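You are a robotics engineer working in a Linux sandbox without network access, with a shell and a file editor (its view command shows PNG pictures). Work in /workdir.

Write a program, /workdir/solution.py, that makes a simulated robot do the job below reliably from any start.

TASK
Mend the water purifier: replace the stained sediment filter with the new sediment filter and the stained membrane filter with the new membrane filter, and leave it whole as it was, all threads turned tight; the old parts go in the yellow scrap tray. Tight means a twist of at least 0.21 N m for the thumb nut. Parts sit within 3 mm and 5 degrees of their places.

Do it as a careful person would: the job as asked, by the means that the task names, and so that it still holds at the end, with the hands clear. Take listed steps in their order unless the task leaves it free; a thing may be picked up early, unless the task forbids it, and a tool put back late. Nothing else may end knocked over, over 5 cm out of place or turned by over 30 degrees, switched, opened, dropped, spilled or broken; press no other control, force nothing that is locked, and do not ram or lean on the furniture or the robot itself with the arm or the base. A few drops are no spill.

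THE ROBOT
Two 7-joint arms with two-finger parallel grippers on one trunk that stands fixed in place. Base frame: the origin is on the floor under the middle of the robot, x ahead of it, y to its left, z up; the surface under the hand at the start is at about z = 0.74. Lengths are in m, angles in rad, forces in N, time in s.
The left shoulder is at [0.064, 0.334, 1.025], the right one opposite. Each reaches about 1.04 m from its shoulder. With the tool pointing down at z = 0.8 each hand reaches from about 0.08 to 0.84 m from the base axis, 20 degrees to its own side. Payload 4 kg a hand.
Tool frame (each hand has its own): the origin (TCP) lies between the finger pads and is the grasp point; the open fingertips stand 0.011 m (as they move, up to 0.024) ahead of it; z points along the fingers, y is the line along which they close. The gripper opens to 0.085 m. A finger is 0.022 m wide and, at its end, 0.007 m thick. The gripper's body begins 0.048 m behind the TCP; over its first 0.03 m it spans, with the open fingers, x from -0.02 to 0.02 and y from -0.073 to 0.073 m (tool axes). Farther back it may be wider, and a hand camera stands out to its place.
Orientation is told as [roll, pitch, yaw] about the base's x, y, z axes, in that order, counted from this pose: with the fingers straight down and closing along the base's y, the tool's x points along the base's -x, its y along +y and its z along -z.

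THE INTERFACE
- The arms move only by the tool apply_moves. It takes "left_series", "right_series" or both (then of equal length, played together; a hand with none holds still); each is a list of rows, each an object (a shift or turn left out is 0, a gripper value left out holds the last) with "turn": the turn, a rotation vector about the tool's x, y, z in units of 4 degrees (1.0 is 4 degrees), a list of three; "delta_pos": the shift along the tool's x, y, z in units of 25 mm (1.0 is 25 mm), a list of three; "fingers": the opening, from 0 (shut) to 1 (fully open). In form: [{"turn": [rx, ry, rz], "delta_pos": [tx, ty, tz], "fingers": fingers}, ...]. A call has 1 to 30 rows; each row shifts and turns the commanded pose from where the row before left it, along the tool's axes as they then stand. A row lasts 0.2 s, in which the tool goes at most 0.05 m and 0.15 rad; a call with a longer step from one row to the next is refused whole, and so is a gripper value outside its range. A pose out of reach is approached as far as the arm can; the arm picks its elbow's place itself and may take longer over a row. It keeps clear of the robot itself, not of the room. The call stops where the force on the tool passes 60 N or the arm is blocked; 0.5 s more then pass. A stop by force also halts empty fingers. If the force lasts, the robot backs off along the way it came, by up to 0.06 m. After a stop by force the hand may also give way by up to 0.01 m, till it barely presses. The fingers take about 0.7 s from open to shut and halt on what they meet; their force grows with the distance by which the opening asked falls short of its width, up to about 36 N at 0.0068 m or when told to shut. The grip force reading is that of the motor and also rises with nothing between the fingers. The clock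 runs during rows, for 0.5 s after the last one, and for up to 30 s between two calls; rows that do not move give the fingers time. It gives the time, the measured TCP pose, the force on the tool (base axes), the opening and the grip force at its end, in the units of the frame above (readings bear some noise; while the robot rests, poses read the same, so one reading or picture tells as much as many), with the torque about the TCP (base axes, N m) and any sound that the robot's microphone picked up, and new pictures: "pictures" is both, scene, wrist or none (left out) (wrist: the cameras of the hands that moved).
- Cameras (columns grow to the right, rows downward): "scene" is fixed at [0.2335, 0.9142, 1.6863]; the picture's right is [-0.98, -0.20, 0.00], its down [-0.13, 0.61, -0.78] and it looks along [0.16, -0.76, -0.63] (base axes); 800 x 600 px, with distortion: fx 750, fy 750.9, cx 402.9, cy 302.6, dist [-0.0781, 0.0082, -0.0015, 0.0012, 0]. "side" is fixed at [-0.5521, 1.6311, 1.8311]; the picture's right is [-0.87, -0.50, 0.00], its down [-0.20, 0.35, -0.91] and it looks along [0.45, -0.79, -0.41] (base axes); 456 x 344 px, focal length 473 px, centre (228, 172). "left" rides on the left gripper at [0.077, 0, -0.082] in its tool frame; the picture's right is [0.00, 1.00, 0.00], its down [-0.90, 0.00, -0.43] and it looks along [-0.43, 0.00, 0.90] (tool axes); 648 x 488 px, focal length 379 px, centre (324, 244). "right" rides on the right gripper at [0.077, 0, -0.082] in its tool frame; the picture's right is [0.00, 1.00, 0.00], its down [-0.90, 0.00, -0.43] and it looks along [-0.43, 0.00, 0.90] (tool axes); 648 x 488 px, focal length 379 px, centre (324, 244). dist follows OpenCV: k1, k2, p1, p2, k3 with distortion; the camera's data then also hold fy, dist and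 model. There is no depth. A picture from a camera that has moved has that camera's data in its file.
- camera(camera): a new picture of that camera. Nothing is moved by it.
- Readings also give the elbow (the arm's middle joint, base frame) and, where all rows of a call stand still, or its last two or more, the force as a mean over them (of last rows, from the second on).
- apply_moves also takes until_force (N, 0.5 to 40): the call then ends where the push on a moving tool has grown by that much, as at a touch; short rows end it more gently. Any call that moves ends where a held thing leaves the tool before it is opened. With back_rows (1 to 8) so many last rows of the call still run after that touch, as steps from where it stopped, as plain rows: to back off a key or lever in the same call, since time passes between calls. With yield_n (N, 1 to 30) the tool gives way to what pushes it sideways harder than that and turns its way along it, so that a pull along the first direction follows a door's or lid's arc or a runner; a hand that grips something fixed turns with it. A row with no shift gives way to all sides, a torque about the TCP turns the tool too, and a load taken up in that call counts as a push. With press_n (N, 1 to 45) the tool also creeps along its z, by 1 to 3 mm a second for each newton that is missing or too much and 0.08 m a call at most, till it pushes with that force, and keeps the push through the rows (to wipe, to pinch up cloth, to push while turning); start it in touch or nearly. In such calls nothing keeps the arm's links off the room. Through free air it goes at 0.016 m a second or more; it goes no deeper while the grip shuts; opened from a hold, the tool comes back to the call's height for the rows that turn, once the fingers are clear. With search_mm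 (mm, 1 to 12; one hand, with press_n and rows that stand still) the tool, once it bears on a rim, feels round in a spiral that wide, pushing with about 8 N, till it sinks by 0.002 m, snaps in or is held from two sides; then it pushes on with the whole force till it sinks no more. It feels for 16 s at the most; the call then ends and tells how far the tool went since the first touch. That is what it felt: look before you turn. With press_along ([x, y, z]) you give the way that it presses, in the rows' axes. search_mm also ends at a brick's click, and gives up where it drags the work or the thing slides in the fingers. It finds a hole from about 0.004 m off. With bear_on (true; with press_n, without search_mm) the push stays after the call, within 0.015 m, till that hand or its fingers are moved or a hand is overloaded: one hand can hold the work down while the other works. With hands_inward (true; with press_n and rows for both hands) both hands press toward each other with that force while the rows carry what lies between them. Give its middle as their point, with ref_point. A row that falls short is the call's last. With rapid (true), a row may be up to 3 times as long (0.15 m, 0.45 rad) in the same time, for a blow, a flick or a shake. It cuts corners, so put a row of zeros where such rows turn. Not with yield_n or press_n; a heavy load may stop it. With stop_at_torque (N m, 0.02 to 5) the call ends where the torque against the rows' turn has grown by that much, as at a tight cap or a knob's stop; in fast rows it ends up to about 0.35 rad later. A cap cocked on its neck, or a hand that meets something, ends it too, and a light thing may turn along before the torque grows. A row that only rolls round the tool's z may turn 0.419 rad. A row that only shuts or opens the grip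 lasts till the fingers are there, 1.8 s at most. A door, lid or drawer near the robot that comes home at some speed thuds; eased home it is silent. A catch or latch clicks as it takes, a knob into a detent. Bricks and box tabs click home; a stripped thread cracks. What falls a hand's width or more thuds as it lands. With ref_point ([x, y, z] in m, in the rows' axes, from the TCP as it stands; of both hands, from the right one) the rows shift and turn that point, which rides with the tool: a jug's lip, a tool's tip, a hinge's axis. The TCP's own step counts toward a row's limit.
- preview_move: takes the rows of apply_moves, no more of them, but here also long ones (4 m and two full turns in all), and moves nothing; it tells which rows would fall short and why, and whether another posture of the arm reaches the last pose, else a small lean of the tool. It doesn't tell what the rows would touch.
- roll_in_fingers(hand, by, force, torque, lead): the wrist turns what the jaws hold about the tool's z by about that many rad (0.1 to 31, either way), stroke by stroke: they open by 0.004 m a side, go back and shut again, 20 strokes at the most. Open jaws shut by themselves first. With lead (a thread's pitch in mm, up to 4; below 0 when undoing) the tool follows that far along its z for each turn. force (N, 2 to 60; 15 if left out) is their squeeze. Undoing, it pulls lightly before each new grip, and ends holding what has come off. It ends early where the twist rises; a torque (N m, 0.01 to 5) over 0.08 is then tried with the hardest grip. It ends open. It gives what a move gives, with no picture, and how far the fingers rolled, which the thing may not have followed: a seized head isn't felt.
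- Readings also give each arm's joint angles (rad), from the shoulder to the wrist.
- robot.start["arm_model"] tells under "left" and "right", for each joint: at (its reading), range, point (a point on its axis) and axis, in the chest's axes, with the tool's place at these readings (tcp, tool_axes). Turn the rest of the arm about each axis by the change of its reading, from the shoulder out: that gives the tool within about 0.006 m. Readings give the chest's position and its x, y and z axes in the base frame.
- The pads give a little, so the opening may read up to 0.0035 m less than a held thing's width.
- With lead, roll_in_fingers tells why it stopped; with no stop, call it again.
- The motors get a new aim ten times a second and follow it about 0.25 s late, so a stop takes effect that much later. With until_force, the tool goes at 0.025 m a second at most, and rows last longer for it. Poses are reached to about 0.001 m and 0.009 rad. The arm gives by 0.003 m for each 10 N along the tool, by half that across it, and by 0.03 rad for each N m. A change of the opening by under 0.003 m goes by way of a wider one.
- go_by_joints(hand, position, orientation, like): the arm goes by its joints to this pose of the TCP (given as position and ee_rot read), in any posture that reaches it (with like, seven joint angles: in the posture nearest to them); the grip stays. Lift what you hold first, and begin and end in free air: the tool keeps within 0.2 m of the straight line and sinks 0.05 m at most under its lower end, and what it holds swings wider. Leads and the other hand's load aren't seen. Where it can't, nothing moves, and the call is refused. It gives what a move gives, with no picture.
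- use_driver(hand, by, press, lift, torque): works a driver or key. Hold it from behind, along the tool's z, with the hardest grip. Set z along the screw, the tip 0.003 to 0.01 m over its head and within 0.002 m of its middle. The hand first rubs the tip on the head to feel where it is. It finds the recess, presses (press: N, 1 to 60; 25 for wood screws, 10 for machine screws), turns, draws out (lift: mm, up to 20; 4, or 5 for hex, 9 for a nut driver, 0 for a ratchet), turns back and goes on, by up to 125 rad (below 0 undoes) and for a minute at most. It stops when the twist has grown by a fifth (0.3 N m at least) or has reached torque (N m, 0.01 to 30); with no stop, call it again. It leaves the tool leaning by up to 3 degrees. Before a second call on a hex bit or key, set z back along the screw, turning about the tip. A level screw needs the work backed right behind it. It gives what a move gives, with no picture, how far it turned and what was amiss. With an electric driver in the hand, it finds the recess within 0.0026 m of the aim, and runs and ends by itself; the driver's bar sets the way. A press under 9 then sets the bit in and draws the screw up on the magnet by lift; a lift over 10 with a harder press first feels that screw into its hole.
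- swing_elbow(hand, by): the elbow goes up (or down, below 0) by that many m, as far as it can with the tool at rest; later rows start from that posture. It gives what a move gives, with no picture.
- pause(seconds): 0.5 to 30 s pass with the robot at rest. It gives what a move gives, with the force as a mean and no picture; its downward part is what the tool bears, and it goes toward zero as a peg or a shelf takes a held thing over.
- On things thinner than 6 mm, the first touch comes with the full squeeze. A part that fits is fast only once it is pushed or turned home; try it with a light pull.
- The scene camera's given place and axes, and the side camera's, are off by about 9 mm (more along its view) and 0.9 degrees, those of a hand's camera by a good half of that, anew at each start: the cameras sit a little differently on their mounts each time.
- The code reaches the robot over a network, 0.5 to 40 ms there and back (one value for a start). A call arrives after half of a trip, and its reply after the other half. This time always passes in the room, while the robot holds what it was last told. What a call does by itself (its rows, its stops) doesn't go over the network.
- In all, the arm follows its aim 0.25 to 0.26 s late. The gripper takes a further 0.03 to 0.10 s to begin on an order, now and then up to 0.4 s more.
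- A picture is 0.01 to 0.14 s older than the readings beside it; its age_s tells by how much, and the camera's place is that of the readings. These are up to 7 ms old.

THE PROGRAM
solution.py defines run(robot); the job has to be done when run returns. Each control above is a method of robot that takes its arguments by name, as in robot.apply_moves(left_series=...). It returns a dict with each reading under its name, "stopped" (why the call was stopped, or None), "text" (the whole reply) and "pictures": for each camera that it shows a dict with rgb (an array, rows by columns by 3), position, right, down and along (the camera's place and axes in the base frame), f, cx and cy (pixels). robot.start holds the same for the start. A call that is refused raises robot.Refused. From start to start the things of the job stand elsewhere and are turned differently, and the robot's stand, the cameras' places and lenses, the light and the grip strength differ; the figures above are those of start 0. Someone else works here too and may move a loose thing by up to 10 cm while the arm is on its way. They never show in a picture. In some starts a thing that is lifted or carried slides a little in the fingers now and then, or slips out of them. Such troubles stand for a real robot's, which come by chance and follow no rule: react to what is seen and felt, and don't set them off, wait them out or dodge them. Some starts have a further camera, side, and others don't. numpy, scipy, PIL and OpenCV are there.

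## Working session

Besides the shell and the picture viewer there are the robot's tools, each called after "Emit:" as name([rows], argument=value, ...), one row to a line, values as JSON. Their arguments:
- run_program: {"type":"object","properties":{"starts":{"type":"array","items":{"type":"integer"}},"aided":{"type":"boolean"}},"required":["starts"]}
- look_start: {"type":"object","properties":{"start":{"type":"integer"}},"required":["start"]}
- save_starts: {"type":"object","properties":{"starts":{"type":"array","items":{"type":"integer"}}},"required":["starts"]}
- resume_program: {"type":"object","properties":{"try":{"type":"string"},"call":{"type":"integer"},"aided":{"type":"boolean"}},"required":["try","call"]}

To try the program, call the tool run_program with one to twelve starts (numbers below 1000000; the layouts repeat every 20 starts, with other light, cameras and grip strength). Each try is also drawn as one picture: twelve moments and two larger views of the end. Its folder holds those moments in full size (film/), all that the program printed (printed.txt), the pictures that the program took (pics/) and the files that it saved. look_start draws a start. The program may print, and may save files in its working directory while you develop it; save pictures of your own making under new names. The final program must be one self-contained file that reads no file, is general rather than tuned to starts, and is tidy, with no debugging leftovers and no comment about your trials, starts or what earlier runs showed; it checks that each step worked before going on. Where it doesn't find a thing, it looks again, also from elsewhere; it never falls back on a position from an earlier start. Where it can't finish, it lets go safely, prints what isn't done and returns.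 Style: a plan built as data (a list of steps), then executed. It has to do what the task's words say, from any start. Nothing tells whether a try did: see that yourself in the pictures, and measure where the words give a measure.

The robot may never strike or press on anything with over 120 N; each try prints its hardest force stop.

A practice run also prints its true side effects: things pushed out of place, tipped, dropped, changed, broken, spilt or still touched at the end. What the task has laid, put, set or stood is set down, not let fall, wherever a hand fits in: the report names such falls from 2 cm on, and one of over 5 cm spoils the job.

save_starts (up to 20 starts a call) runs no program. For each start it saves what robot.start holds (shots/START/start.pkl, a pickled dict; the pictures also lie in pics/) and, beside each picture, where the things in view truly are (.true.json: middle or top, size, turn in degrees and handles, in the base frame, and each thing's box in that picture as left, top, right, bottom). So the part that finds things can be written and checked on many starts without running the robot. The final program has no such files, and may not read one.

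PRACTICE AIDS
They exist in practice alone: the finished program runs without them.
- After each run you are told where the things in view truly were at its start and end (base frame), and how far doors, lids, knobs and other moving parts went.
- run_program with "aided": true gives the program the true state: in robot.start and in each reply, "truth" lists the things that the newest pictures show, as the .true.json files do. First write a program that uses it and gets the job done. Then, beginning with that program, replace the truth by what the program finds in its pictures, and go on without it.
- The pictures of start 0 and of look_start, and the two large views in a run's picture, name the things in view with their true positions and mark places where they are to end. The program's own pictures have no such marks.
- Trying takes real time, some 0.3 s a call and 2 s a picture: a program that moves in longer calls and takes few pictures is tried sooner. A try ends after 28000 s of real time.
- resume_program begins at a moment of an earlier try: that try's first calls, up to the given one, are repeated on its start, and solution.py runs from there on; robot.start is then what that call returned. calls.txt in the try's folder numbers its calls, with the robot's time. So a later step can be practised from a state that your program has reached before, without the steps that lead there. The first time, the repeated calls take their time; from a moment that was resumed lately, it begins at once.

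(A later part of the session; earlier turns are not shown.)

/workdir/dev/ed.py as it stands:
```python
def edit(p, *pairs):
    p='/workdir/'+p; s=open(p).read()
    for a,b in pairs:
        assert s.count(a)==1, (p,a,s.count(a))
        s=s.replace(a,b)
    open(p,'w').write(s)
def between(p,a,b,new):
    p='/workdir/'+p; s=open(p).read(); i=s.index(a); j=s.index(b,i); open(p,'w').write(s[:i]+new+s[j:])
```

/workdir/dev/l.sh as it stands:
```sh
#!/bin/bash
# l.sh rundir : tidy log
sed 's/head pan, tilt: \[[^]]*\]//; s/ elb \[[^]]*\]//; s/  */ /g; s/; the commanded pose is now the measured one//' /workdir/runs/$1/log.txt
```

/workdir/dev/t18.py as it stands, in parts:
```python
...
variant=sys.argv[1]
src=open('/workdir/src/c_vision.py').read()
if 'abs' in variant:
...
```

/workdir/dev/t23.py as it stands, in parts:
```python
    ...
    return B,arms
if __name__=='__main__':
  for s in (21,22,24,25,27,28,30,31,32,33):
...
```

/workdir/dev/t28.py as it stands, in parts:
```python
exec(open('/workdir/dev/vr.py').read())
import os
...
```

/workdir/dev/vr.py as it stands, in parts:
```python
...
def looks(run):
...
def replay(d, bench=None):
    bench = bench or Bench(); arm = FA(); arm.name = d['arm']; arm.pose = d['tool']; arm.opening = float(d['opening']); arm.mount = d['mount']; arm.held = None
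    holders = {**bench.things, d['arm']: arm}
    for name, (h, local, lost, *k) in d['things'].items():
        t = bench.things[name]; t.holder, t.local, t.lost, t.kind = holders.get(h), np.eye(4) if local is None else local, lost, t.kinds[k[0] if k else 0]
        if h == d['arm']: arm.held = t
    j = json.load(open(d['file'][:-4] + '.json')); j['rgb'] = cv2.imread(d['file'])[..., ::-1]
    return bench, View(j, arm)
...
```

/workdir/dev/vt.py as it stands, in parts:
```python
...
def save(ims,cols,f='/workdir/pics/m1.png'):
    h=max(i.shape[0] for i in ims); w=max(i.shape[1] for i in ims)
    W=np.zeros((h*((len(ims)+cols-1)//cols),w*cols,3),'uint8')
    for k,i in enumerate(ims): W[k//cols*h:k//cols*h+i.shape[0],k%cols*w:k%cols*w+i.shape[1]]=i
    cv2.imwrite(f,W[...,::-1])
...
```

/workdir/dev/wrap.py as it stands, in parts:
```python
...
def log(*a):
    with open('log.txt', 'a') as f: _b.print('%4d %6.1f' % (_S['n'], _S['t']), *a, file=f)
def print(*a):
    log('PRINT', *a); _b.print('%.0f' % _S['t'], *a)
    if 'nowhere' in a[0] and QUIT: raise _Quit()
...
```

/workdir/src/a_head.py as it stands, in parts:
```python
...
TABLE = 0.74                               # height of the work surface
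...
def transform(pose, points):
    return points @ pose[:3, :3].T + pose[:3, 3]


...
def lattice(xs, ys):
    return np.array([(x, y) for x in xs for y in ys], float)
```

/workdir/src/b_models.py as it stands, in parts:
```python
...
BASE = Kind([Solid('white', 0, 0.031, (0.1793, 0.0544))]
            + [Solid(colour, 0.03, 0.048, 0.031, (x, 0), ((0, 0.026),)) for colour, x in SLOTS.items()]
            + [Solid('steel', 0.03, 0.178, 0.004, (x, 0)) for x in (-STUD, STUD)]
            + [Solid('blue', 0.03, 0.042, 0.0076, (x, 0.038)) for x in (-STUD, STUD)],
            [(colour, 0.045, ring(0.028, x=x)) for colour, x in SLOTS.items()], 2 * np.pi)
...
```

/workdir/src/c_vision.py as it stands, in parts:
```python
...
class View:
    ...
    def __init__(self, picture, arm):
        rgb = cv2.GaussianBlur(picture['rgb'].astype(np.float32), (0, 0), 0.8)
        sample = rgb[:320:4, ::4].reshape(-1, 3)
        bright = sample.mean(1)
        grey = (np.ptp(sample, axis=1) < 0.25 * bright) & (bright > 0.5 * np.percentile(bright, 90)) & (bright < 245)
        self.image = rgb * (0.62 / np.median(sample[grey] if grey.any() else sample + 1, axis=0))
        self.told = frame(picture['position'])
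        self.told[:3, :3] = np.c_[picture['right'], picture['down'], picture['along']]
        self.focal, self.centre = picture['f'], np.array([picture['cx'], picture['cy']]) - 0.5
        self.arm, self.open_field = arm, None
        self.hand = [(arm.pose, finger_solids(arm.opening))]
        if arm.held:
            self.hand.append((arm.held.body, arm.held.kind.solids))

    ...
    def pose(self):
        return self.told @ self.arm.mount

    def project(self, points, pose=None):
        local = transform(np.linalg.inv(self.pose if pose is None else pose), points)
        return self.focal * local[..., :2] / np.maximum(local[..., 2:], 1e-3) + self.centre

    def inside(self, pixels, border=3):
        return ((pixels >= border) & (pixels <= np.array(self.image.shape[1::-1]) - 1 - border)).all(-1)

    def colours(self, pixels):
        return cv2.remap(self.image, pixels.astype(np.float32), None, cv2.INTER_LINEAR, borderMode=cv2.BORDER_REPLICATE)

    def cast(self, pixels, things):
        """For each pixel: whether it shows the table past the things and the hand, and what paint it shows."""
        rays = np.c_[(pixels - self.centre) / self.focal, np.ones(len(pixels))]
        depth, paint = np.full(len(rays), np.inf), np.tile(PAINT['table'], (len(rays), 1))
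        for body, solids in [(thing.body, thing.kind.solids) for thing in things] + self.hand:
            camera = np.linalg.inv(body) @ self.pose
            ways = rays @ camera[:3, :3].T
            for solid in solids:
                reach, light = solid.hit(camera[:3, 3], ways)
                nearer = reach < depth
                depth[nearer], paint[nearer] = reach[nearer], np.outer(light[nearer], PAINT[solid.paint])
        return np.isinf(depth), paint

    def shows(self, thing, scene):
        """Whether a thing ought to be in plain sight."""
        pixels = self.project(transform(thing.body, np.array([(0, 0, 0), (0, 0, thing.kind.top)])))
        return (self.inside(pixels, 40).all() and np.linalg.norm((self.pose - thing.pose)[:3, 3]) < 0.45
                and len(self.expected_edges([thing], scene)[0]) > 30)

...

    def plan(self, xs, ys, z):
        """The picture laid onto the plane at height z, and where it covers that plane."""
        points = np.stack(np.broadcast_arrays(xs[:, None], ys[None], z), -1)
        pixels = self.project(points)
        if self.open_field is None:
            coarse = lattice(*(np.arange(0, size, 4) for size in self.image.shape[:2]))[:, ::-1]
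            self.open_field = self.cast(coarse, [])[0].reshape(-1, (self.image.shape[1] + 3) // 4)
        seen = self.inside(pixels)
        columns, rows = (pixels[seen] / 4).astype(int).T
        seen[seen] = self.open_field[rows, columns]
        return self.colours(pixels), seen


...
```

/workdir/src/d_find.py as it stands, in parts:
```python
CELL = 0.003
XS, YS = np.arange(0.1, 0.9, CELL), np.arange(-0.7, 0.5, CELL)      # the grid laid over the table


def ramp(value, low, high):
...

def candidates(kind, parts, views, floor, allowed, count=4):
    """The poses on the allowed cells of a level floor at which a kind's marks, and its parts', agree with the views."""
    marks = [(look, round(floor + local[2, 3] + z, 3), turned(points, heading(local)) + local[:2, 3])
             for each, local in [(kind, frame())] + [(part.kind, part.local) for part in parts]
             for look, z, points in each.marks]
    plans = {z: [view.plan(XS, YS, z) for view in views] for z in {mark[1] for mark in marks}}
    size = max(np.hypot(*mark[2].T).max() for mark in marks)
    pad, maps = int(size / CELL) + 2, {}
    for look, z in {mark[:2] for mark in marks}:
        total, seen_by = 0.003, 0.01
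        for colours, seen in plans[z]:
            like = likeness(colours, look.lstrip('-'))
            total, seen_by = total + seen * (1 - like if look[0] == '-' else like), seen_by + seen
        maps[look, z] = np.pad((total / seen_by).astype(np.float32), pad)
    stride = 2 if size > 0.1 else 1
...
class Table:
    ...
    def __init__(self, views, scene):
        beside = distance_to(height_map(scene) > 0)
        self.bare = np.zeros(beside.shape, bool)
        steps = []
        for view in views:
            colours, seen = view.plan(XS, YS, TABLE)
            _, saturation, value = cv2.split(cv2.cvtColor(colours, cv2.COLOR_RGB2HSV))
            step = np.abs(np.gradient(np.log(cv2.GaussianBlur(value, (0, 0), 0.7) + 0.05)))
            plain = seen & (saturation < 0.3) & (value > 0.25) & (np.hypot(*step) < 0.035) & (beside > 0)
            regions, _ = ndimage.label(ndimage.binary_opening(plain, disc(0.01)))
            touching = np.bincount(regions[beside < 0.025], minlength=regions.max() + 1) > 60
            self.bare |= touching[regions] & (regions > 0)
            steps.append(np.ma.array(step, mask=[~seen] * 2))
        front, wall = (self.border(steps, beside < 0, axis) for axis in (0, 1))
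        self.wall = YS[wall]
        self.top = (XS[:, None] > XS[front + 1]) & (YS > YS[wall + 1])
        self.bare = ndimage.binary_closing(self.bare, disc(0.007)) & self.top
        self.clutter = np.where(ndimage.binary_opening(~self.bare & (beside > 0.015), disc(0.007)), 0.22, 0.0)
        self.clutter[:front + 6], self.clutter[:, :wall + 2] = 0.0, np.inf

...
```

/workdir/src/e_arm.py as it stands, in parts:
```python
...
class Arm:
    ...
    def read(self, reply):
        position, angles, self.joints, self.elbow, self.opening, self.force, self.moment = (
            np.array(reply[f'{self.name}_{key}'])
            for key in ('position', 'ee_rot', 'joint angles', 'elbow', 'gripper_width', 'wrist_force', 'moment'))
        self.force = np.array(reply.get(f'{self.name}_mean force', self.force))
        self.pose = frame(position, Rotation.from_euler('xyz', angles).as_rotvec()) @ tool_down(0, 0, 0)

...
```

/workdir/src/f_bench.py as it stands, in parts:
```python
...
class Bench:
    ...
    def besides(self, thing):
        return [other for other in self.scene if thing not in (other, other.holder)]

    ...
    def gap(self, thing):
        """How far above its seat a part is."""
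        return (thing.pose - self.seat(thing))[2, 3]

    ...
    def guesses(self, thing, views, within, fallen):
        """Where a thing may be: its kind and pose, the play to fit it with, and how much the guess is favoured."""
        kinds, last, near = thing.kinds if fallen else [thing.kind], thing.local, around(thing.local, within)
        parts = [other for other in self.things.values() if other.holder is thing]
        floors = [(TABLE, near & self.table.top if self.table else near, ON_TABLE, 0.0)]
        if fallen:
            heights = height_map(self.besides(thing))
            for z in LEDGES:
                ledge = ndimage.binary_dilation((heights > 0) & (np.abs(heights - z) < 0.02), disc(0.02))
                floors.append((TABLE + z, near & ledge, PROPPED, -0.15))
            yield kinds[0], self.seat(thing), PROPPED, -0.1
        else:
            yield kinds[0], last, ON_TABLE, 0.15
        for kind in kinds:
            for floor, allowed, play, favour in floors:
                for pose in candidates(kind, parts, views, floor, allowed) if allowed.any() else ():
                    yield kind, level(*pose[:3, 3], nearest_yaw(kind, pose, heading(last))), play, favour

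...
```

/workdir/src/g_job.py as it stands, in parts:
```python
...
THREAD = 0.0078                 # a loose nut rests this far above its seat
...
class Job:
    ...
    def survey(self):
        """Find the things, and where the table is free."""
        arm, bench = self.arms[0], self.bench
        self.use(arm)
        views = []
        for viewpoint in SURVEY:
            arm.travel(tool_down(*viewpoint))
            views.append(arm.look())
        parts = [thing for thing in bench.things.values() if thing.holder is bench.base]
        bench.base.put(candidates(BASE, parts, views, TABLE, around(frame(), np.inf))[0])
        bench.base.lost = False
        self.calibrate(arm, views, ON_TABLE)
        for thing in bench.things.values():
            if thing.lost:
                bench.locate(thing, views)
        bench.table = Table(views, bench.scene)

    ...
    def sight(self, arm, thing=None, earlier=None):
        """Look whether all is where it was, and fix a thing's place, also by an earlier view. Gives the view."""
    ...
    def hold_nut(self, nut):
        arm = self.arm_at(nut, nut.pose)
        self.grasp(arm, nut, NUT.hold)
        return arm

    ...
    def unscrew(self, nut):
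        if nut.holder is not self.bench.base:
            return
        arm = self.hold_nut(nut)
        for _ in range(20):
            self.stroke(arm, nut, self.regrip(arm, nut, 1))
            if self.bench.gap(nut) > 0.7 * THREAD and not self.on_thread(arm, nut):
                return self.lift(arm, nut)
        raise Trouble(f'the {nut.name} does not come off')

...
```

Emit:
run_program(starts=[1,4,7,10,14,15,16,19], aided=true)

```text
start 1: the program ran to its end; ended at 762 s after 386 calls; force stops 0; side effects: none; picture: runs/026_start1/film.png
truly, at the start (base frame, m): purifier base middle [0.518, -0.078, 0.829], turned -156.0 degrees; sediment filter middle [0.366, 0.105, 0.816], turned 93.0 degrees; carbon filter middle [0.552, -0.063, 0.846], turned -156.0 degrees; membrane filter middle [0.513, 0.149, 0.816], turned -25.0 degrees; polishing filter middle [0.414, -0.124, 0.846], turned -156.0 degrees; clamp plate middle [0.518, -0.078, 0.912], turned -156.0 degrees; link pipe middle [0.587, -0.047, 0.923], turned -156.0 degrees; link pipe middle [0.448, -0.109, 0.923], turned -156.0 degrees; thumb nut middle [0.664, -0.013, 0.914], turned -156.0 degrees; thumb nut middle [0.371, -0.143, 0.914], turned -156.0 degrees; stained sediment filter middle [0.622, -0.032, 0.846], turned -156.0 degrees; stained membrane filter middle [0.483, -0.093, 0.846], turned -156.0 degrees; scrap top [0.489, -0.3, 0.744], turned -85.0 degrees; yellow scrap tray middle [0.489, -0.3, 0.762], turned -85.0 degrees
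truly, at the end (base frame, m): purifier base middle [0.518, -0.078, 0.829], turned -156.0 degrees; sediment filter middle [0.366, 0.105, 0.816], turned 93.0 degrees; carbon filter middle [0.553, -0.064, 0.846], turned -157.0 degrees; membrane filter middle [0.577, 0.058, 0.784], turned -24.0 degrees; polishing filter middle [0.414, -0.125, 0.846], turned -156.0 degrees; clamp plate middle [0.518, -0.079, 0.912], turned -156.0 degrees; link pipe middle [0.434, 0.02, 0.755], turned 0.0 degrees; link pipe middle [0.439, -0.111, 0.92], turned -14.0 degrees; thumb nut middle [0.598, 0.086, 0.749], turned -96.0 degrees; thumb nut middle [0.357, -0.056, 0.749], turned -41.0 degrees; stained sediment filter middle [0.623, -0.032, 0.846], turned -156.0 degrees; stained membrane filter middle [0.483, -0.094, 0.846], turned -156.0 degrees; purifier leaflet middle [0.836, -0.118, 0.873], turned -93.0 degrees; black can cover middle [0.6, 0.305, 0.762], turned -90.0 degrees; blue lock grip middle [0.475, 0.29, 0.752], turned -90.0 degrees; orange gas can middle [0.46, 0.425, 0.805], turned -90.0 degrees
8 survey: go_by_joints was refused: it found no way there; nothing moved
311 unscrew: the first nut does not come off
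655 drop: the clamp plate slipped out of the fingers
689 drop: the purifier does not look as it should
762 The purifier is mended.

start 4: the program ran to its end; ended at 636 s after 325 calls; force stops 0; side effects: none; picture: runs/026_start4/film.png
truly, at the start (base frame, m): purifier base middle [0.52, -0.16, 0.829], turned -105.0 degrees; sediment filter middle [0.364, -0.157, 0.816], turned -22.0 degrees; carbon filter middle [0.53, -0.123, 0.846], turned -105.0 degrees; membrane filter middle [0.33, -0.006, 0.816], turned 20.0 degrees; polishing filter middle [0.49, -0.27, 0.846], turned -105.0 degrees; clamp plate middle [0.52, -0.16, 0.912], turned -105.0 degrees; link pipe middle [0.54, -0.086, 0.923], turned -105.0 degrees; link pipe middle [0.5, -0.233, 0.923], turned -105.0 degrees; thumb nut middle [0.562, -0.005, 0.914], turned -105.0 degrees; thumb nut middle [0.478, -0.314, 0.914], turned -105.0 degrees; stained sediment filter middle [0.55, -0.05, 0.846], turned -105.0 degrees; stained membrane filter middle [0.51, -0.196, 0.846], turned -105.0 degrees; scrap top [0.484, -0.456, 0.744], turned -83.0 degrees; purifier leaflet middle [0.752, -0.117, 0.873], turned -85.0 degrees; black can cover middle [0.5, 0.205, 0.762], turned -90.0 degrees; blue lock grip middle [0.375, 0.19, 0.752], turned -90.0 degrees
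truly, at the end (base frame, m): purifier base middle [0.52, -0.16, 0.829], turned -105.0 degrees; sediment filter middle [0.363, -0.156, 0.816], turned -22.0 degrees; carbon filter middle [0.53, -0.123, 0.846], turned -105.0 degrees; membrane filter middle [0.381, -0.107, 0.784], turned -157.0 degrees; polishing filter middle [0.49, -0.27, 0.846], turned -105.0 degrees; clamp plate middle [0.418, -0.19, 0.755], turned -105.0 degrees; link pipe middle [0.432, 0.047, 0.755], turned -59.0 degrees; link pipe middle [0.342, -0.268, 0.755], turned -60.0 degrees; thumb nut middle [0.423, -0.018, 0.749], turned -35.0 degrees; thumb nut middle [0.355, -0.351, 0.749], turned -64.0 degrees; stained sediment filter middle [0.55, -0.05, 0.846], turned -105.0 degrees; stained membrane filter middle [0.51, -0.196, 0.846], turned -105.0 degrees; scrap top [0.484, -0.456, 0.744], turned -83.0 degrees; purifier leaflet middle [0.752, -0.117, 0.873], turned -85.0 degrees; yellow scrap tray middle [0.484, -0.456, 0.762], turned -83.0 degrees; orange gas can middle [0.36, 0.325, 0.805], turned -90.0 degrees
636 The purifier is mended.

start 7: the program ran to its end; ended at 706 s after 373 calls; force stops 0; side effects: wp plate is still touched; picture: runs/026_start7/film.png
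truly, at the start (base frame, m): purifier base middle [0.479, -0.105, 0.829], turned -131.0 degrees; sediment filter middle [0.467, 0.116, 0.816], turned 9.0 degrees; carbon filter middle [0.504, -0.076, 0.846], turned -131.0 degrees; membrane filter middle [0.507, 0.203, 0.816], turned -37.0 degrees; polishing filter middle [0.405, -0.191, 0.846], turned -131.0 degrees; clamp plate middle [0.479, -0.105, 0.912], turned -131.0 degrees; link pipe middle [0.528, -0.047, 0.923], turned -131.0 degrees; link pipe middle [0.429, -0.163, 0.923], turned -131.0 degrees; thumb nut middle [0.583, 0.016, 0.914], turned -131.0 degrees; thumb nut middle [0.375, -0.226, 0.914], turned -131.0 degrees; stained sediment filter middle [0.553, -0.018, 0.846], turned -131.0 degrees; stained membrane filter middle [0.454, -0.134, 0.846], turned -131.0 degrees; scrap top [0.425, -0.392, 0.744], turned -92.0 degrees; purifier leaflet middle [0.788, 0.084, 0.873], turned -87.0 degrees; black can cover middle [0.55, 0.305, 0.762], turned -90.0 degrees; yellow scrap tray middle [0.425, -0.392, 0.762], turned -92.0 degrees
truly, at the end (base frame, m): purifier base middle [0.479, -0.105, 0.829], turned -131.0 degrees; sediment filter middle [0.467, 0.116, 0.816], turned 15.0 degrees; carbon filter middle [0.504, -0.076, 0.846], turned -131.0 degrees; membrane filter middle [0.401, 0.106, 0.766], turned -142.0 degrees; polishing filter middle [0.405, -0.191, 0.846], turned -131.0 degrees; clamp plate middle [0.243, 0.076, 0.757], turned -128.0 degrees; link pipe middle [0.36, -0.066, 0.749], turned -34.0 degrees; link pipe middle [0.539, -0.228, 0.755], turned -100.0 degrees; thumb nut middle [0.255, 0.334, 0.754], turned 140.0 degrees; thumb nut middle [0.304, -0.114, 0.749], turned -46.0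 degrees; stained sediment filter middle [0.553, -0.018, 0.846], turned -131.0 degrees; stained membrane filter middle [0.454, -0.134, 0.846], turned -131.0 degrees; scrap top [0.425, -0.392, 0.744], turned -92.0 degrees; yellow scrap tray middle [0.425, -0.392, 0.762], turned -92.0 degrees; orange gas can middle [0.41, 0.425, 0.805], turned -90.0 degrees; purifier leaflet middle [0.788, 0.084, 0.873], turned -87.0 degrees
706 The purifier is mended.

start 10: the program ran to its end; ended at 732 s after 393 calls; force stops 0; side effects: none; picture: runs/026_start10/film.png
truly, at the start (base frame, m): purifier base middle [0.528, -0.059, 0.829], turned -123.0 degrees; sediment filter middle [0.373, 0.222, 0.816], turned -87.0 degrees; carbon filter middle [0.549, -0.027, 0.846], turned -123.0 degrees; membrane filter middle [0.333, -0.123, 0.816], turned -177.0 degrees; polishing filter middle [0.465, -0.154, 0.846], turned -123.0 degrees; clamp plate middle [0.528, -0.059, 0.912], turned -123.0 degrees; link pipe middle [0.57, 0.004, 0.923], turned -123.0 degrees; link pipe middle [0.486, -0.123, 0.923], turned -123.0 degrees; thumb nut middle [0.616, 0.074, 0.914], turned -123.0 degrees; thumb nut middle [0.44, -0.193, 0.914], turned -123.0 degrees; stained sediment filter middle [0.591, 0.036, 0.846], turned -123.0 degrees; stained membrane filter middle [0.507, -0.091, 0.846], turned -123.0 degrees; scrap top [0.487, -0.363, 0.744], turned -84.0 degrees; blue lock grip middle [0.425, 0.29, 0.752], turned -90.0 degrees; yellow spark button middle [0.33, 0.295, 0.753], turned -90.0 degrees; black can cover middle [0.55, 0.305, 0.762], turned -90.0 degrees
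truly, at the end (base frame, m): purifier base middle [0.528, -0.059, 0.829], turned -123.0 degrees; sediment filter middle [0.373, 0.222, 0.816], turned -87.0 degrees; carbon filter middle [0.549, -0.027, 0.846], turned -123.0 degrees; membrane filter middle [0.359, -0.118, 0.816], turned 135.0 degrees; polishing filter middle [0.465, -0.154, 0.846], turned -123.0 degrees; clamp plate middle [0.418, 0.064, 0.787], turned -135.0 degrees; link pipe middle [0.416, 0.038, 0.755], turned -60.0 degrees; link pipe middle [0.613, -0.169, 0.755], turned -90.0 degrees; thumb nut middle [0.51, 0.129, 0.749], turned 60.0 degrees; thumb nut middle [0.679, -0.106, 0.749], turned -174.0 degrees; stained sediment filter middle [0.591, 0.036, 0.846], turned -123.0 degrees; stained membrane filter middle [0.507, -0.091, 0.846], turned -123.0 degrees; yellow scrap tray middle [0.487, -0.363, 0.762], turned -84.0 degrees; orange gas can middle [0.41, 0.425, 0.805], turned -90.0 degrees; green battery middle [0.355, 0.36, 0.765], turned -90.0 degrees; pot support middle [0.333, 0.535, 0.764], turned 0.0 degrees
519 unscrew: the second nut does not come off
732 The purifier is mended.

start 14: the program ran to its end; ended at 704 s after 386 calls; force stops 0; side effects: none; picture: runs/026_start14/film.png
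truly, at the start (base frame, m): purifier base middle [0.444, -0.081, 0.829], turned -47.0 degrees; sediment filter middle [0.321, 0.194, 0.816], turned 6.0 degrees; carbon filter middle [0.418, -0.053, 0.846], turned -47.0 degrees; membrane filter middle [0.433, 0.149, 0.816], turned -111.0 degrees; polishing filter middle [0.522, -0.164, 0.846], turned -47.0 degrees; clamp plate middle [0.444, -0.081, 0.912], turned -47.0 degrees; link pipe middle [0.392, -0.025, 0.923], turned -47.0 degrees; link pipe middle [0.496, -0.136, 0.923], turned -47.0 degrees; thumb nut middle [0.334, 0.036, 0.914], turned -47.0 degrees; thumb nut middle [0.553, -0.197, 0.914], turned -47.0 degrees; stained sediment filter middle [0.366, 0.003, 0.846], turned -47.0 degrees; stained membrane filter middle [0.47, -0.108, 0.846], turned -47.0 degrees; scrap top [0.425, -0.369, 0.744], turned -107.0 degrees; yellow scrap tray middle [0.425, -0.369, 0.762], turned -107.0 degrees; blue lock grip middle [0.425, 0.29, 0.752], turned -90.0 degrees; black can cover middle [0.55, 0.305, 0.762], turned -90.0 degrees
truly, at the end (base frame, m): purifier base middle [0.444, -0.081, 0.829], turned -47.0 degrees; sediment filter middle [0.321, 0.194, 0.816], turned 6.0 degrees; carbon filter middle [0.418, -0.053, 0.846], turned -47.0 degrees; membrane filter middle [0.584, -0.016, 0.766], turned -121.0 degrees; polishing filter middle [0.522, -0.164, 0.846], turned -47.0 degrees; clamp plate middle [0.623, -0.274, 0.755], turned -101.0 degrees; link pipe middle [0.389, -0.086, 0.785], turned 127.0 degrees; link pipe middle [0.597, -0.141, 0.749], turned -47.0 degrees; thumb nut middle [0.307, -0.115, 0.749], turned 30.0 degrees; thumb nut middle [0.428, 0.191, 0.749], turned 160.0 degrees; stained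 sediment filter middle [0.366, 0.003, 0.846], turned -47.0 degrees; stained membrane filter middle [0.47, -0.108, 0.846], turned -47.0 degrees; scrap top [0.425, -0.369, 0.744], turned -107.0 degrees; purifier leaflet middle [0.783, -0.008, 0.873], turned -91.0 degrees; orange gas can middle [0.41, 0.425, 0.805], turned -90.0 degrees; green battery middle [0.355, 0.36, 0.765], turned -90.0 degrees
486 unscrew: the second nut does not come off
704 The purifier is mended.

start 15: the program ran to its end; ended at 703 s after 344 calls; force stops 0; side effects: none; picture: runs/026_start15/film.png
truly, at the start (base frame, m): purifier base middle [0.513, -0.142, 0.829], turned -99.0 degrees; sediment filter middle [0.396, 0.141, 0.816], turned -132.0 degrees; carbon filter middle [0.519, -0.104, 0.846], turned -99.0 degrees; membrane filter middle [0.528, 0.111, 0.816], turned 20.0 degrees; polishing filter middle [0.496, -0.254, 0.846], turned -99.0 degrees; clamp plate middle [0.513, -0.142, 0.912], turned -99.0 degrees; link pipe middle [0.524, -0.066, 0.923], turned -99.0 degrees; link pipe middle [0.502, -0.217, 0.923], turned -99.0 degrees; thumb nut middle [0.537, 0.017, 0.914], turned -99.0 degrees; thumb nut middle [0.489, -0.3, 0.914], turned -99.0 degrees; stained sediment filter middle [0.53, -0.029, 0.846], turned -99.0 degrees; stained membrane filter middle [0.507, -0.179, 0.846], turned -99.0 degrees; scrap top [0.375, -0.441, 0.744], turned -94.0 degrees; blue lock grip middle [0.425, 0.24, 0.752], turned -90.0 degrees; yellow scrap tray middle [0.375, -0.441, 0.762], turned -94.0 degrees; black can cover middle [0.55, 0.255, 0.762], turned -90.0 degrees
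truly, at the end (base frame, m): purifier base middle [0.513, -0.142, 0.829], turned -99.0 degrees; sediment filter middle [0.388, 0.182, 0.816], turned -113.0 degrees; carbon filter middle [0.519, -0.104, 0.846], turned -99.0 degrees; membrane filter middle [0.427, 0.047, 0.766], turned -157.0 degrees; polishing filter middle [0.496, -0.254, 0.846], turned -99.0 degrees; clamp plate middle [0.405, -0.145, 0.758], turned -81.0 degrees; link pipe middle [0.317, -0.1, 0.755], turned -39.0 degrees; link pipe middle [0.335, -0.314, 0.749], turned -101.0 degrees; thumb nut middle [0.46, -0.032, 0.749], turned 59.0 degrees; thumb nut middle [0.367, -0.3, 0.754], turned -97.0 degrees; stained sediment filter middle [0.53, -0.029, 0.846], turned -99.0 degrees; stained membrane filter middle [0.507, -0.179, 0.846], turned -99.0 degrees; scrap top [0.375, -0.441, 0.744], turned -94.0 degrees; purifier leaflet middle [0.817, -0.014, 0.873], turned -92.0 degrees; orange gas can middle [0.41, 0.375, 0.805], turned -90.0 degrees; green battery middle [0.355, 0.31, 0.765], turned -90.0 degrees
703 The purifier is mended.

start 16: the program ran to its end; ended at 713 s after 364 calls; force stops 0; side effects: wp nut0 on the floor; picture: runs/026_start16/film.png
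truly, at the start (base frame, m): purifier base middle [0.436, -0.045, 0.829], turned -44.0 degrees; sediment filter middle [0.577, 0.187, 0.816], turned 174.0 degrees; carbon filter middle [0.408, -0.018, 0.846], turned -44.0 degrees; membrane filter middle [0.469, 0.19, 0.816], turned 70.0 degrees; polishing filter middle [0.518, -0.124, 0.846], turned -44.0 degrees; clamp plate middle [0.436, -0.045, 0.912], turned -44.0 degrees; link pipe middle [0.381, 0.008, 0.923], turned -44.0 degrees; link pipe middle [0.49, -0.097, 0.923], turned -44.0 degrees; thumb nut middle [0.32, 0.066, 0.914], turned -44.0 degrees; thumb nut middle [0.551, -0.155, 0.914], turned -44.0 degrees; stained sediment filter middle [0.353, 0.034, 0.846], turned -44.0 degrees; stained membrane filter middle [0.463, -0.071, 0.846], turned -44.0 degrees; scrap top [0.544, -0.331, 0.744], turned -111.0 degrees; blue lock grip middle [0.425, 0.29, 0.752], turned -90.0 degrees; black can cover middle [0.55, 0.305, 0.762], turned -90.0 degrees; yellow spark button middle [0.33, 0.295, 0.753], turned -90.0 degrees
truly, at the end (base frame, m): purifier base middle [0.436, -0.045, 0.829], turned -44.0 degrees; sediment filter middle [0.577, 0.187, 0.816], turned 174.0 degrees; carbon filter middle [0.408, -0.018, 0.846], turned -44.0 degrees; membrane filter middle [0.555, 0.083, 0.774], turned 12.0 degrees; polishing filter middle [0.518, -0.124, 0.846], turned -44.0 degrees; clamp plate middle [0.403, -0.14, 0.789], turned -115.0 degrees; link pipe middle [0.302, -0.096, 0.755], turned -76.0 degrees; link pipe middle [0.591, 0.063, 0.749], turned 75.0 degrees; thumb nut middle [-0.08, 1.126, 0.014], turned -81.0 degrees; thumb nut middle [0.672, -0.132, 0.749], turned -80.0 degrees; stained sediment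 filter middle [0.353, 0.034, 0.846], turned -44.0 degrees; stained membrane filter middle [0.463, -0.071, 0.846], turned -44.0 degrees; scrap top [0.544, -0.331, 0.744], turned -111.0 degrees; purifier leaflet middle [0.808, -0.04, 0.873], turned -89.0 degrees; orange gas can middle [0.41, 0.425, 0.805], turned -90.0 degrees; yellow scrap tray middle [0.544, -0.331, 0.762], turned -111.0 degrees
713 The purifier is mended.

start 19: the program ran to its end; ended at 659 s after 344 calls; force stops 0; side effects: wp filter0 is still touched; picture: runs/026_start19/film.png
truly, at the start (base frame, m): purifier base middle [0.512, -0.04, 0.829], turned -101.0 degrees; sediment filter middle [0.327, 0.017, 0.816], turned 142.0 degrees; carbon filter middle [0.519, -0.003, 0.846], turned -101.0 degrees; membrane filter middle [0.351, 0.204, 0.816], turned 43.0 degrees; polishing filter middle [0.49, -0.152, 0.846], turned -101.0 degrees; clamp plate middle [0.512, -0.04, 0.912], turned -101.0 degrees; link pipe middle [0.526, 0.034, 0.923], turned -101.0 degrees; link pipe middle [0.497, -0.115, 0.923], turned -101.0 degrees; thumb nut middle [0.543, 0.117, 0.914], turned -101.0 degrees; thumb nut middle [0.481, -0.198, 0.914], turned -101.0 degrees; stained sediment filter middle [0.534, 0.071, 0.846], turned -101.0 degrees; stained membrane filter middle [0.505, -0.078, 0.846], turned -101.0 degrees; scrap top [0.479, -0.363, 0.744], turned -110.0 degrees; blue lock grip middle [0.425, 0.29, 0.752], turned -90.0 degrees; black can cover middle [0.55, 0.305, 0.762], turned -90.0 degrees; yellow spark button middle [0.33, 0.295, 0.753], turned -90.0 degrees
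truly, at the end (base frame, m): purifier base middle [0.512, -0.04, 0.829], turned -101.0 degrees; sediment filter middle [0.219, 0.07, 0.76], turned -50.0 degrees; carbon filter middle [0.519, -0.003, 0.846], turned -101.0 degrees; membrane filter middle [0.338, -0.025, 0.766], turned 120.0 degrees; polishing filter middle [0.49, -0.152, 0.846], turned -101.0 degrees; clamp plate middle [0.343, -0.218, 0.78], turned -104.0 degrees; link pipe middle [0.348, -0.139, 0.755], turned -78.0 degrees; link pipe middle [0.378, -0.079, 0.755], turned 177.0 degrees; thumb nut middle [0.42, -0.167, 0.754], turned 86.0 degrees; thumb nut middle [0.422, -0.173, 0.783], turned 66.0 degrees; stained sediment filter middle [0.534, 0.071, 0.846], turned -101.0 degrees; stained membrane filter middle [0.505, -0.078, 0.846], turned -101.0 degrees; scrap top [0.479, -0.363, 0.744], turned -110.0 degrees; purifier leaflet middle [0.772, -0.047, 0.873], turned -93.0 degrees; orange gas can middle [0.41, 0.425, 0.805], turned -90.0 degrees; green battery middle [0.355, 0.36, 0.765], turned -90.0 degrees
659 The purifier is mended.
```

```bash
cd /workdir; cat > dev/t29.py <<'E'
exec(open('/workdir/dev/vr.py').read())
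import re
NAMES={'pipe':'link pipe','nut':'thumb nut','plate':'clamp plate','filter':'membrane filter'}
def drops(s):
    L=looks(f'026_start{s}'); out=[]; ns=sorted(L)
    for line in open(f'/workdir/runs/026_start{s}/log.txt'):
        m=re.match(r'\s*(\d+)\s+\S+ DROP (.*) \[(.*)\] base',line)
        if m:
            n=int(m[1]); at=np.array(m[3].split(),float)/1000; name=m[2]
            prev=[x for k in ns if k<n for x in L[k]['truth'] or [] if x['name']==NAMES[name.split()[-1]]]
            ks=[k for k in ns if k>n][:3]
            now=[x for k in ks+[k for k in ns if k>n][3:] for x in L[k]['truth'] or [] if x['name']==NAMES[name.split()[-1]]]
            new=[x for x in now if all(np.linalg.norm(np.subtract(x['centre'],p['centre']))>0.004 for p in prev)]
            out.append((name,at,ks,new[0] if new else None))
    return L,out
if __name__=='__main__':
  rows=[]
  for s in (1,4,7,10,14,15,16,19):
    L,out=drops(s)
    for name,at,ks,x in out:
        b=L[ks[0]]['things']['purifier'][1]; loc=transform(np.linalg.inv(b),at)
        rows.append((name.split()[-1],'%2d h %.2f over(%4.0f,%4.0f)'%(s,at[2]-TABLE,*loc[:2]*1000)+(' -> d %.2f z %.3f tilt %s at base %s'%(np.hypot(*(x['centre'][:2]-at[:2])),x['centre'][2],x.get('tilt'),(transform(np.linalg.inv(b),np.array(x['centre']))[:2]*1000).round()) if x else ' gone')))
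  for r in sorted(rows): print(*r)
E
python3 dev/t29.py
```

```text
filter  1 h 0.22 over( -43,-136) -> d 0.07 z 0.784 tilt 75 at base [-109. -100.]
filter  4 h 0.22 over(  35,  -5) -> d 0.15 z 0.784 tilt 117 at base [ -15. -148.]
filter  7 h 0.22 over(  34,  -3) -> d 0.24 z 0.766 tilt 90 at base [-109. -196.]
filter 10 h 0.22 over( 141,-109) -> d 0.00 z 0.816 tilt 0 at base [ 142. -108.]
filter 14 h 0.22 over(  -8,  32) -> d 0.13 z 0.766 tilt 90 at base [ 49. 146.]
filter 15 h 0.22 over( -51,  -7) -> d 0.16 z 0.766 tilt 90 at base [-173. -113.]
filter 16 h 0.22 over(  11,  30) -> d 0.15 z 0.774 tilt 100 at base [ -3. 175.]
filter 19 h 0.22 over( -29, -55) -> d 0.13 z 0.766 tilt 90 at base [  19. -173.]
nut  1 h 0.05 over(-134,-117) -> d 0.00 z 0.749 tilt 0 at base [-136. -118.]
nut  1 h 0.22 over( 138, -87) -> d 0.00 z 0.749 tilt 0 at base [138. -86.]
nut  4 h 0.22 over( 183, -85) -> d 0.00 z 0.749 tilt 0 at base [183. -85.]
nut  4 h 0.22 over(-128, -72) -> d 0.06 z 0.749 tilt 0 at base [-114. -129.]
nut  7 h 0.07 over( 120,-124) -> d 0.00 z 0.749 tilt 0 at base [ 119. -124.]
nut  7 h 0.22 over(-147, -14) -> d 0.00 z 0.914 tilt 0 at base [-147.  -14.]
nut 10 h 0.08 over(-143,-122) -> d 0.01 z 0.749 tilt 0 at base [-147. -118.]
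nut 10 h 0.22 over(  90, 111) -> d 0.14 z 0.749 tilt 0 at base [-44. 153.]
nut 14 h 0.11 over(  39, 122) -> d 0.00 z 0.749 tilt 0 at base [ 38. 123.]
nut 14 h 0.17 over( -69,-123) -> d 0.00 z 0.749 tilt 0 at base [ -68. -123.]
nut 15 h 0.09 over( -82,-121) -> d 0.05 z 0.749 tilt 0 at base [-89. -70.]
nut 15 h 0.16 over( 138,-124) -> d 0.03 z 0.768 tilt 169 at base [ 162. -140.]
nut 16 h 0.22 over( 126,  91) -> d 0.10 z 0.749 tilt 180 at base [230. 101.]
nut 16 h 0.22 over(-191,  24) -> d 1.10 z 0.014 tilt 90 at base [-1184.   487.]
nut 19 h 0.11 over( 121,-129) -> d 0.07 z 0.754 tilt 90 at base [142. -64.]
nut 19 h 0.22 over( 180,-103) -> d 0.05 z 0.783 tilt 81 at base [148. -62.]
pipe  1 h 0.05 over(  36,-124) -> d 0.00 z 0.755 tilt 0 at base [  36. -124.]
pipe  1 h 0.22 over(  77,  -1) -> d 0.01 z 0.920 tilt 0 at base [83. -2.]
pipe  4 h 0.08 over(-179,-139) -> d 0.00 z 0.755 tilt 0 at base [-176. -138.]
pipe  4 h 0.09 over( 150,-143) -> d 0.00 z 0.755 tilt 0 at base [ 151. -143.]
pipe  7 h 0.14 over(  55, 129) -> d 0.00 z 0.755 tilt 0 at base [ 54. 126.]
pipe  7 h 0.22 over( -53, -86) -> d 0.11 z 0.749 tilt 90 at base [  48. -116.]
pipe 10 h 0.06 over(  45, 132) -> d 0.00 z 0.755 tilt 0 at base [ 45. 132.]
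pipe 10 h 0.16 over( -19,-147) -> d 0.00 z 0.755 tilt 0 at base [ -20. -147.]
pipe 14 h 0.22 over(  69,  18) -> d 0.10 z 0.749 tilt 90 at base [158.  74.]
pipe 14 h 0.22 over( -64, -36) -> d 0.03 z 0.785 tilt 180 at base [-33. -44.]
pipe 15 h 0.22 over(  77, -22) -> d 0.17 z 0.749 tilt 90 at base [ 196. -151.]
pipe 15 h 0.22 over( -63,-124) -> d 0.00 z 0.755 tilt 0 at base [ -62. -124.]
pipe 16 h 0.07 over( -44,-127) -> d 0.02 z 0.755 tilt 0 at base [ -61. -130.]
pipe 16 h 0.22 over(  73,  30) -> d 0.17 z 0.749 tilt 90 at base [ 18. 190.]
pipe 19 h 0.13 over( 131,-137) -> d 0.00 z 0.755 tilt 0 at base [ 132. -137.]
pipe 19 h 0.22 over(  83, -17) -> d 0.11 z 0.755 tilt 180 at base [  60. -124.]
plate  4 h 0.22 over(   1, -16) -> d 0.10 z 0.755 tilt 127 at base [ 58. -98.]
plate  7 h 0.22 over( -20,-107) -> d 0.18 z 0.757 tilt 0 at base [  17. -285.]
plate 10 h 0.16 over( -42,-162) -> d 0.00 z 0.787 tilt 6 at base [ -42. -159.]
plate 14 h 0.22 over( 164,   3) -> d 0.10 z 0.755 tilt 127 at base [264.  -1.]
plate 15 h 0.22 over(   2, -11) -> d 0.11 z 0.756 tilt 123 at base [  10. -125.]
plate 16 h 0.22 over(  10, -26) -> d 0.07 z 0.789 tilt 87 at base [ 41. -88.]
plate 19 h 0.04 over( 185,-126) -> d 0.00 z 0.785 tilt 9 at base [ 189. -126.]
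```

```bash
cd /workdir; sed 's/head pan, tilt: \[[^]]*\]//; s/  */ /g' runs/026_start1/log.txt | grep -m1 -B3 -A3 REFUSED | cut -c1-330; echo; sed 's/head pan, tilt: \[[^]]*\]//; s/  */ /g' runs/026_start14/log.txt | grep -m1 -B22 'does not come off' | sed 's/ F \[[^]]*\]//' | cut -c1-150
```

```text
 0 0.0 STEP 0 survey cpu 1
 1 5.3 l joints [ 350.7 238.6 1165.6] rot [0.002, 0.004, 0.305] F [0.4, 0.9, 0.2] M [-0.06, 0.0, 0.0] w 0.0855 elb [ 9 41 144]
 2 8.0 l joints [ 329.6 420. 1180.2] rot [0.0, -0.004, 0.599] F [-1.1, 1.2, -0.9] M [-0.01, -0.01, -0.01] w 0.0855 elb [ 2 42 143]
 3 8.0 REFUSED go_by_joints {'hand': 'right', 'position': [0.34, -0.26, 1.22], 'orientation': [0.0, 0.0, -0.6], 'like': [1.7968217985875818, 0.2799328474083398, 2.0654614017964303, 1.360168119890015, -0.26062280656277065, 1.9061619489792845, 2.739584005927841]} it found no way there; nothing moved
 3 8.0 PRINT survey: go_by_joints was refused: it found no way there; nothing moved
 4 17.1 r joints [ 339.8 -259.3 1219.9] rot [-0.004, 0.0, -0.602] F [-0.4, -0.7, 0.4] M [0.01, -0.02, 0.01] w 0.0853 elb [ 5 -21 143]
 6 18.1 LOOK right 

 251 458.0 r grip [ 553. -196.7 939.2] rot [-0.002, 0.0, 1.656] M [0.05, 0.04, -0.05] w 0.0277 elb [ 26 -14 134] 
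 252 459.7 r rows5 [ 552.6 -197.5 939.5] rot [0.0, 0.002, -2.886] M [-0.01, 0.09, -0.02] w 0.0277 elb [ 29 -32 137] 
 253 461.3 r rows6 until_force=3.5 [ 552.6 -197.5 939.5] rot [0.0, 0.002, -2.885] M [-0.02, 0.01, 0.05] w 0.0277 elb [ 29 -32 137] FORCE
 254 462.0 r rows1 [ 552.6 -197.5 939.5] rot [0.0, 0.002, -2.894] M [0.02, 0.02, 0.01] w 0.0277 elb [ 29 -32 138] 
 255 463.1 r grip [ 552.6 -197.5 939.5] rot [0.0, 0.002, -2.894] M [0.02, 0.02, -0.01] w 0.044 elb [ 29 -32 138] 
 256 464.8 r rows5 [ 553.1 -197.1 940. ] rot [-0.003, -0.002, 1.651] M [0.02, -0.01, 0.01] w 0.0437 elb [ 26 -14 134] 
 257 465.9 r grip [ 553. -196.8 939.8] rot [-0.003, -0.002, 1.653] M [0.02, -0.03, 0.06] w 0.0294 elb [ 26 -14 134] 
 258 468.0 r rows5 [ 552. -197.4 940.2] rot [0.003, 0.002, -2.887] M [-0.22, 0.03, 0.01] w 0.0286 elb [ 29 -32 137] 
 259 469.4 r rows6 until_force=3.5 [ 552. -197.3 940.2] rot [0.005, 0.0, -2.889] M [-0.04, 0.0, 0.03] w 0.0286 elb [ 29 -32 137] FORCE
 260 470.2 r rows1 [ 552. -197.3 940.2] rot [0.007, -0.002, -2.889] M [-0.05, 0.02, 0.02] w 0.0286 elb [ 29 -32 137] 
 261 471.5 r grip [ 552. -197.3 940.2] rot [0.007, -0.002, -2.889] M [0.0, 0.03, 0.0] w 0.0435 elb [ 29 -32 137] 
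 262 473.2 r rows5 [ 553.9 -196.8 940.6] rot [-0.004, -0.004, 1.649] M [0.0, -0.02, 0.0] w 0.0435 elb [ 26 -14 134] 
 263 474.3 r grip [ 553.1 -197.4 939.7] rot [0.0, -0.004, 1.651] M [0.01, 0.06, -0.01] w 0.0295 elb [ 26 -13 134] 
 264 476.3 r rows5 [ 553.2 -197.1 940. ] rot [0.002, 0.0, -2.854] M [0.0, -0.03, -0.04] w 0.0295 elb [ 31 -35 137] 
 265 477.4 r rows6 until_force=3.5 [ 553.2 -197.1 940.1] rot [0.004, 0.0, -2.854] M [0.04, 0.0, 0.03] w 0.0295 elb [ 31 -35 137] FORCE
 266 478.1 r rows1 [ 553.1 -197.1 940.1] rot [0.004, 0.002, -2.854] M [0.07, 0.01, 0.02] w 0.0295 elb [ 31 -35 137] 
 267 479.0 r grip [ 552.3 -197.1 940. ] rot [0.002, 0.002, -2.854] M [0.01, 0.02, 0.0] w 0.0449 elb [ 30 -35 137] 
 268 480.9 r rows5 [ 553.4 -196.9 940.2] rot [-0.002, 0.0, 1.653] M [-0.03, 0.05, 0.0] w 0.0449 elb [ 26 -14 134] 
 269 482.0 r grip [ 553. -197. 939.3] rot [-0.002, -0.002, 1.653] M [-0.01, 0.0, -0.03] w 0.0295 elb [ 26 -14 134] 
 270 483.7 r rows5 [ 552.6 -197.5 939.7] rot [0.002, 0.0, -2.904] M [0.04, -0.02, -0.01] w 0.0295 elb [ 29 -32 137] 
 271 485.2 r rows6 until_force=3.5 [ 552.6 -197.5 939.7] rot [0.0, 0.001, -2.904] M [0.01, 0.02, 0.02] w 0.0295 elb [ 29 -32 137] FORCE
 272 485.9 r rows1 [ 552.6 -197.5 939.7] rot [0.0, 0.001, -2.904] M [0.02, -0.02, 0.03] w 0.0295 elb [ 29 -32 137] 
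 272 485.9 PRINT unscrew: the second nut does not come off
```

```bash
cd /workdir; dev/l.sh 026_start1 | grep -m1 -B6 -A16 'slipped' | grep -v LOOK | sed 's/ M \[[^]]*\]//' | cut -c1-170; grep -il 'left the tool\|lost\|slip' runs/01[23]*/printed.txt; ls runs/012_start0
```

```text
 338 645.6 fit purifier sup 0.56 moved [ 0.1 -0.1 -0. ] at [518.4 -78. 740. ] -156.0 err [0.4 0. 0. ] 0.0 tilt 0
 339 648.6 r rows1 until_force=5 [518.5 -77.7 977.5] rot [0.0, -0.002, -2.724] F [-0.8, 0.5, 0.1] w 0.0365
 340 651.2 r rows10 until_force=5 [517.5 -77.9 932.1] rot [0.0, -0.004, -2.724] F [-0.5, 0.6, 0.3] w 0.0365
 341 652.3 r grip [517.5 -78. 932.2] rot [0.0, -0.004, -2.724] F [-0.3, -0.4, -0.3] w 0.0122
 342 654.2 r rows7 until_force=12 [518.3 -77. 963.4] rot [0.0, -0.002, -2.724] F [-0.2, 0.1, -2.0] w 0.0122
 343 655.3 r rows2 [518.6 -78.2 999. ] rot [0.0, -0.004, -2.724] F [0.1, 0.3, 0.1] w 0.0001
 343 655.3 PRINT drop: the clamp plate slipped out of the fingers
 344 656.4 r grip [518.5 -78.1 999. ] rot [0.0, -0.004, -2.724] F [-0.7, -0.2, 0.0] w 0.0361
 345 657.2 r rows1 [518.5 -78. 999. ] rot [0.002, 0.005, -2.724] F [0.3, 0.0, -1.1] w 0.0361
 345 657.2 STEP 9 drop new membrane filter cpu 67
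 346 665.8 r joints [ 339.6 -280. 1200.2] rot [0.0, -0.002, -0.6] F [-0.2, -0.9, -0.6] w 0.0361
 347 670.9 l joints [ 460.1 198. 1124.7] rot [0.0, 0.005, 0.56] F [0.6, -0.6, -0.1] w 0.0855
 348 672.8 l joints [ 525.2 86.3 1097.2] rot [0.0, 0.002, 0.464] F [-0.2, 0.4, -0.4] w 0.0855
 349 675.5 l joints [ 590.6 -24.2 1069.7] rot [-0.003, 0.0, 0.305] F [0.0, 0.1, 0.6] w 0.0855
 352 681.9 l joints [ 591.1 -24.4 1070.1] rot [0.002, -0.002, 1.904] F [-0.1, 0.1, 1.1] w 0.0855
 355 688.4 l joints [ 590.9 -24.7 1069.8] rot [0.002, 0.0, -2.78] F [0.5, -0.2, -0.1] w 0.0855
 357 689.4 fit purifier sup 0.18 moved [-0. 0. -0.] at [518.4 -78. 740. ] -156.0 err [0.4 0. 0. ] 0.0 tilt 0
 357 689.4 PRINT drop: the purifier does not look as it should
 358 692.0 l rows1 [ 588.6 -23.1 1073.9] rot [0.002, 0.0, -2.78] F [0.3, -0.3, -0.2] w 0.0855
 359 698.5 l joints [ 512.3 149.2 1075.1] rot [0.0, 0.004, 1.576] F [0.1, -0.1, 0.1] w 0.0855
calls.txt
film
film.png
pics
printed.txt
shot_C0.pkl
shot_C1.pkl
shot_C2.pkl
shot_C3.pkl
shot_L1.pkl
shot_L2.pkl
shot_R1.pkl
shot_R2.pkl
shot_R3.pkl
shot_R4.pkl
solution.py
```

```bash
cd /workdir; cp -r src src_v026; python3 - <<'E'
exec(open('dev/ed.py').read())
edit('src/g_job.py',("""        arm = self.hold_nut(nut)
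        for _ in range(20):
            self.stroke""","""        arm, limit = self.hold_nut(nut), self.bench.gap(nut) + 1.5 * THREAD
        while self.bench.gap(nut) < limit:
            self.stroke"""))
edit('src/c_vision.py',
("        self.arm, self.open_field = arm, None\n","        self.arm = arm\n"),
('''"""For each pixel: whether it shows the table past the things and the hand, and what paint it shows."""''',
 '''"""For each pixel: at what depth it shows one of the things or the hand, and what paint it shows."""'''),
("return np.isinf(depth), paint","return depth, paint"))
between('src/c_vision.py',"    def plan(self","\n\nON_TABLE",'''    def plans(self, grid, heights, things=()):
        """The picture laid onto a grid at each of the heights, and where the hand and the things leave that in sight."""
        coarse = lattice(*(np.arange(0, size, 4) for size in self.image.shape[:2]))[:, ::-1]
        depths = self.cast(coarse, things)[0].reshape(-1, (self.image.shape[1] + 3) // 4)
        for z in heights:
            points = np.dstack([grid, np.full(grid.shape[:2], z)])
            pixels = self.project(points)
            seen = self.inside(pixels)
            columns, rows = (pixels[seen] / 4).astype(int).T
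            seen[seen] = depths[rows, columns] > (points[seen] - self.pose[:3, 3]) @ self.pose[:3, 2] - 0.01
            yield self.colours(pixels), seen
''')
edit('src/d_find.py',
("      # the grid laid over the table\n","      # the grid laid over the table\nGRID = lattice(XS, YS).reshape(len(XS), len(YS), 2)\n"),
("def candidates(kind, parts, views, floor, allowed, count=4):","def candidates(kind, parts, views, others, floor, allowed, count=4):"),
("    plans = {z: [view.plan(XS, YS, z) for view in views] for z in {mark[1] for mark in marks}}\n",
 "    heights = {mark[1] for mark in marks}\n    plans = dict(zip(heights, zip(*(view.plans(GRID, heights, others) for view in views))))\n"),
("colours, seen = view.plan(XS, YS, TABLE)","(colours, seen), = view.plans(GRID, [TABLE])"))
edit('src/f_bench.py',("candidates(kind, parts, views, floor, allowed)","candidates(kind, parts, views, self.besides(thing), floor, allowed)"))
edit('src/g_job.py',("candidates(BASE, parts, views, TABLE,","candidates(BASE, parts, views, [], TABLE,"))
E
python3 - <<'E'
exec(open('/workdir/dev/t29.py').read().split("if __name__")[0])
ims=[]
for s,i in ((1,1),(14,1),(14,0),(19,3),(4,4),(16,4),(4,5),(1,4),(15,3)):
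    L,out=drops(s); name,at,ks,x=out[min(i,len(out)-1)]
    best=None
    for k in ks:
        b,v=replay(L[k]); p=v.project(np.array(x['centre']))
        sc=np.linalg.norm(p-(324,200))
        if best is None or sc<best[0]: best=(sc,v,p)
    _,v,p=best; im=(255*(v.image/1.15).clip(0,1)**0.8).astype('uint8').copy(); cv2.circle(im,tuple(p.astype(int)),5,(255,0,0),1)
    cv2.putText(im,f'{s} {name} {x.get("tilt")}',(5,20),0,0.7,(255,255,0),2); ims.append(cv2.resize(im,None,fx=0.8,fy=0.8,interpolation=cv2.INTER_AREA))
save(ims,3)
E
```

```text
(no output)
```

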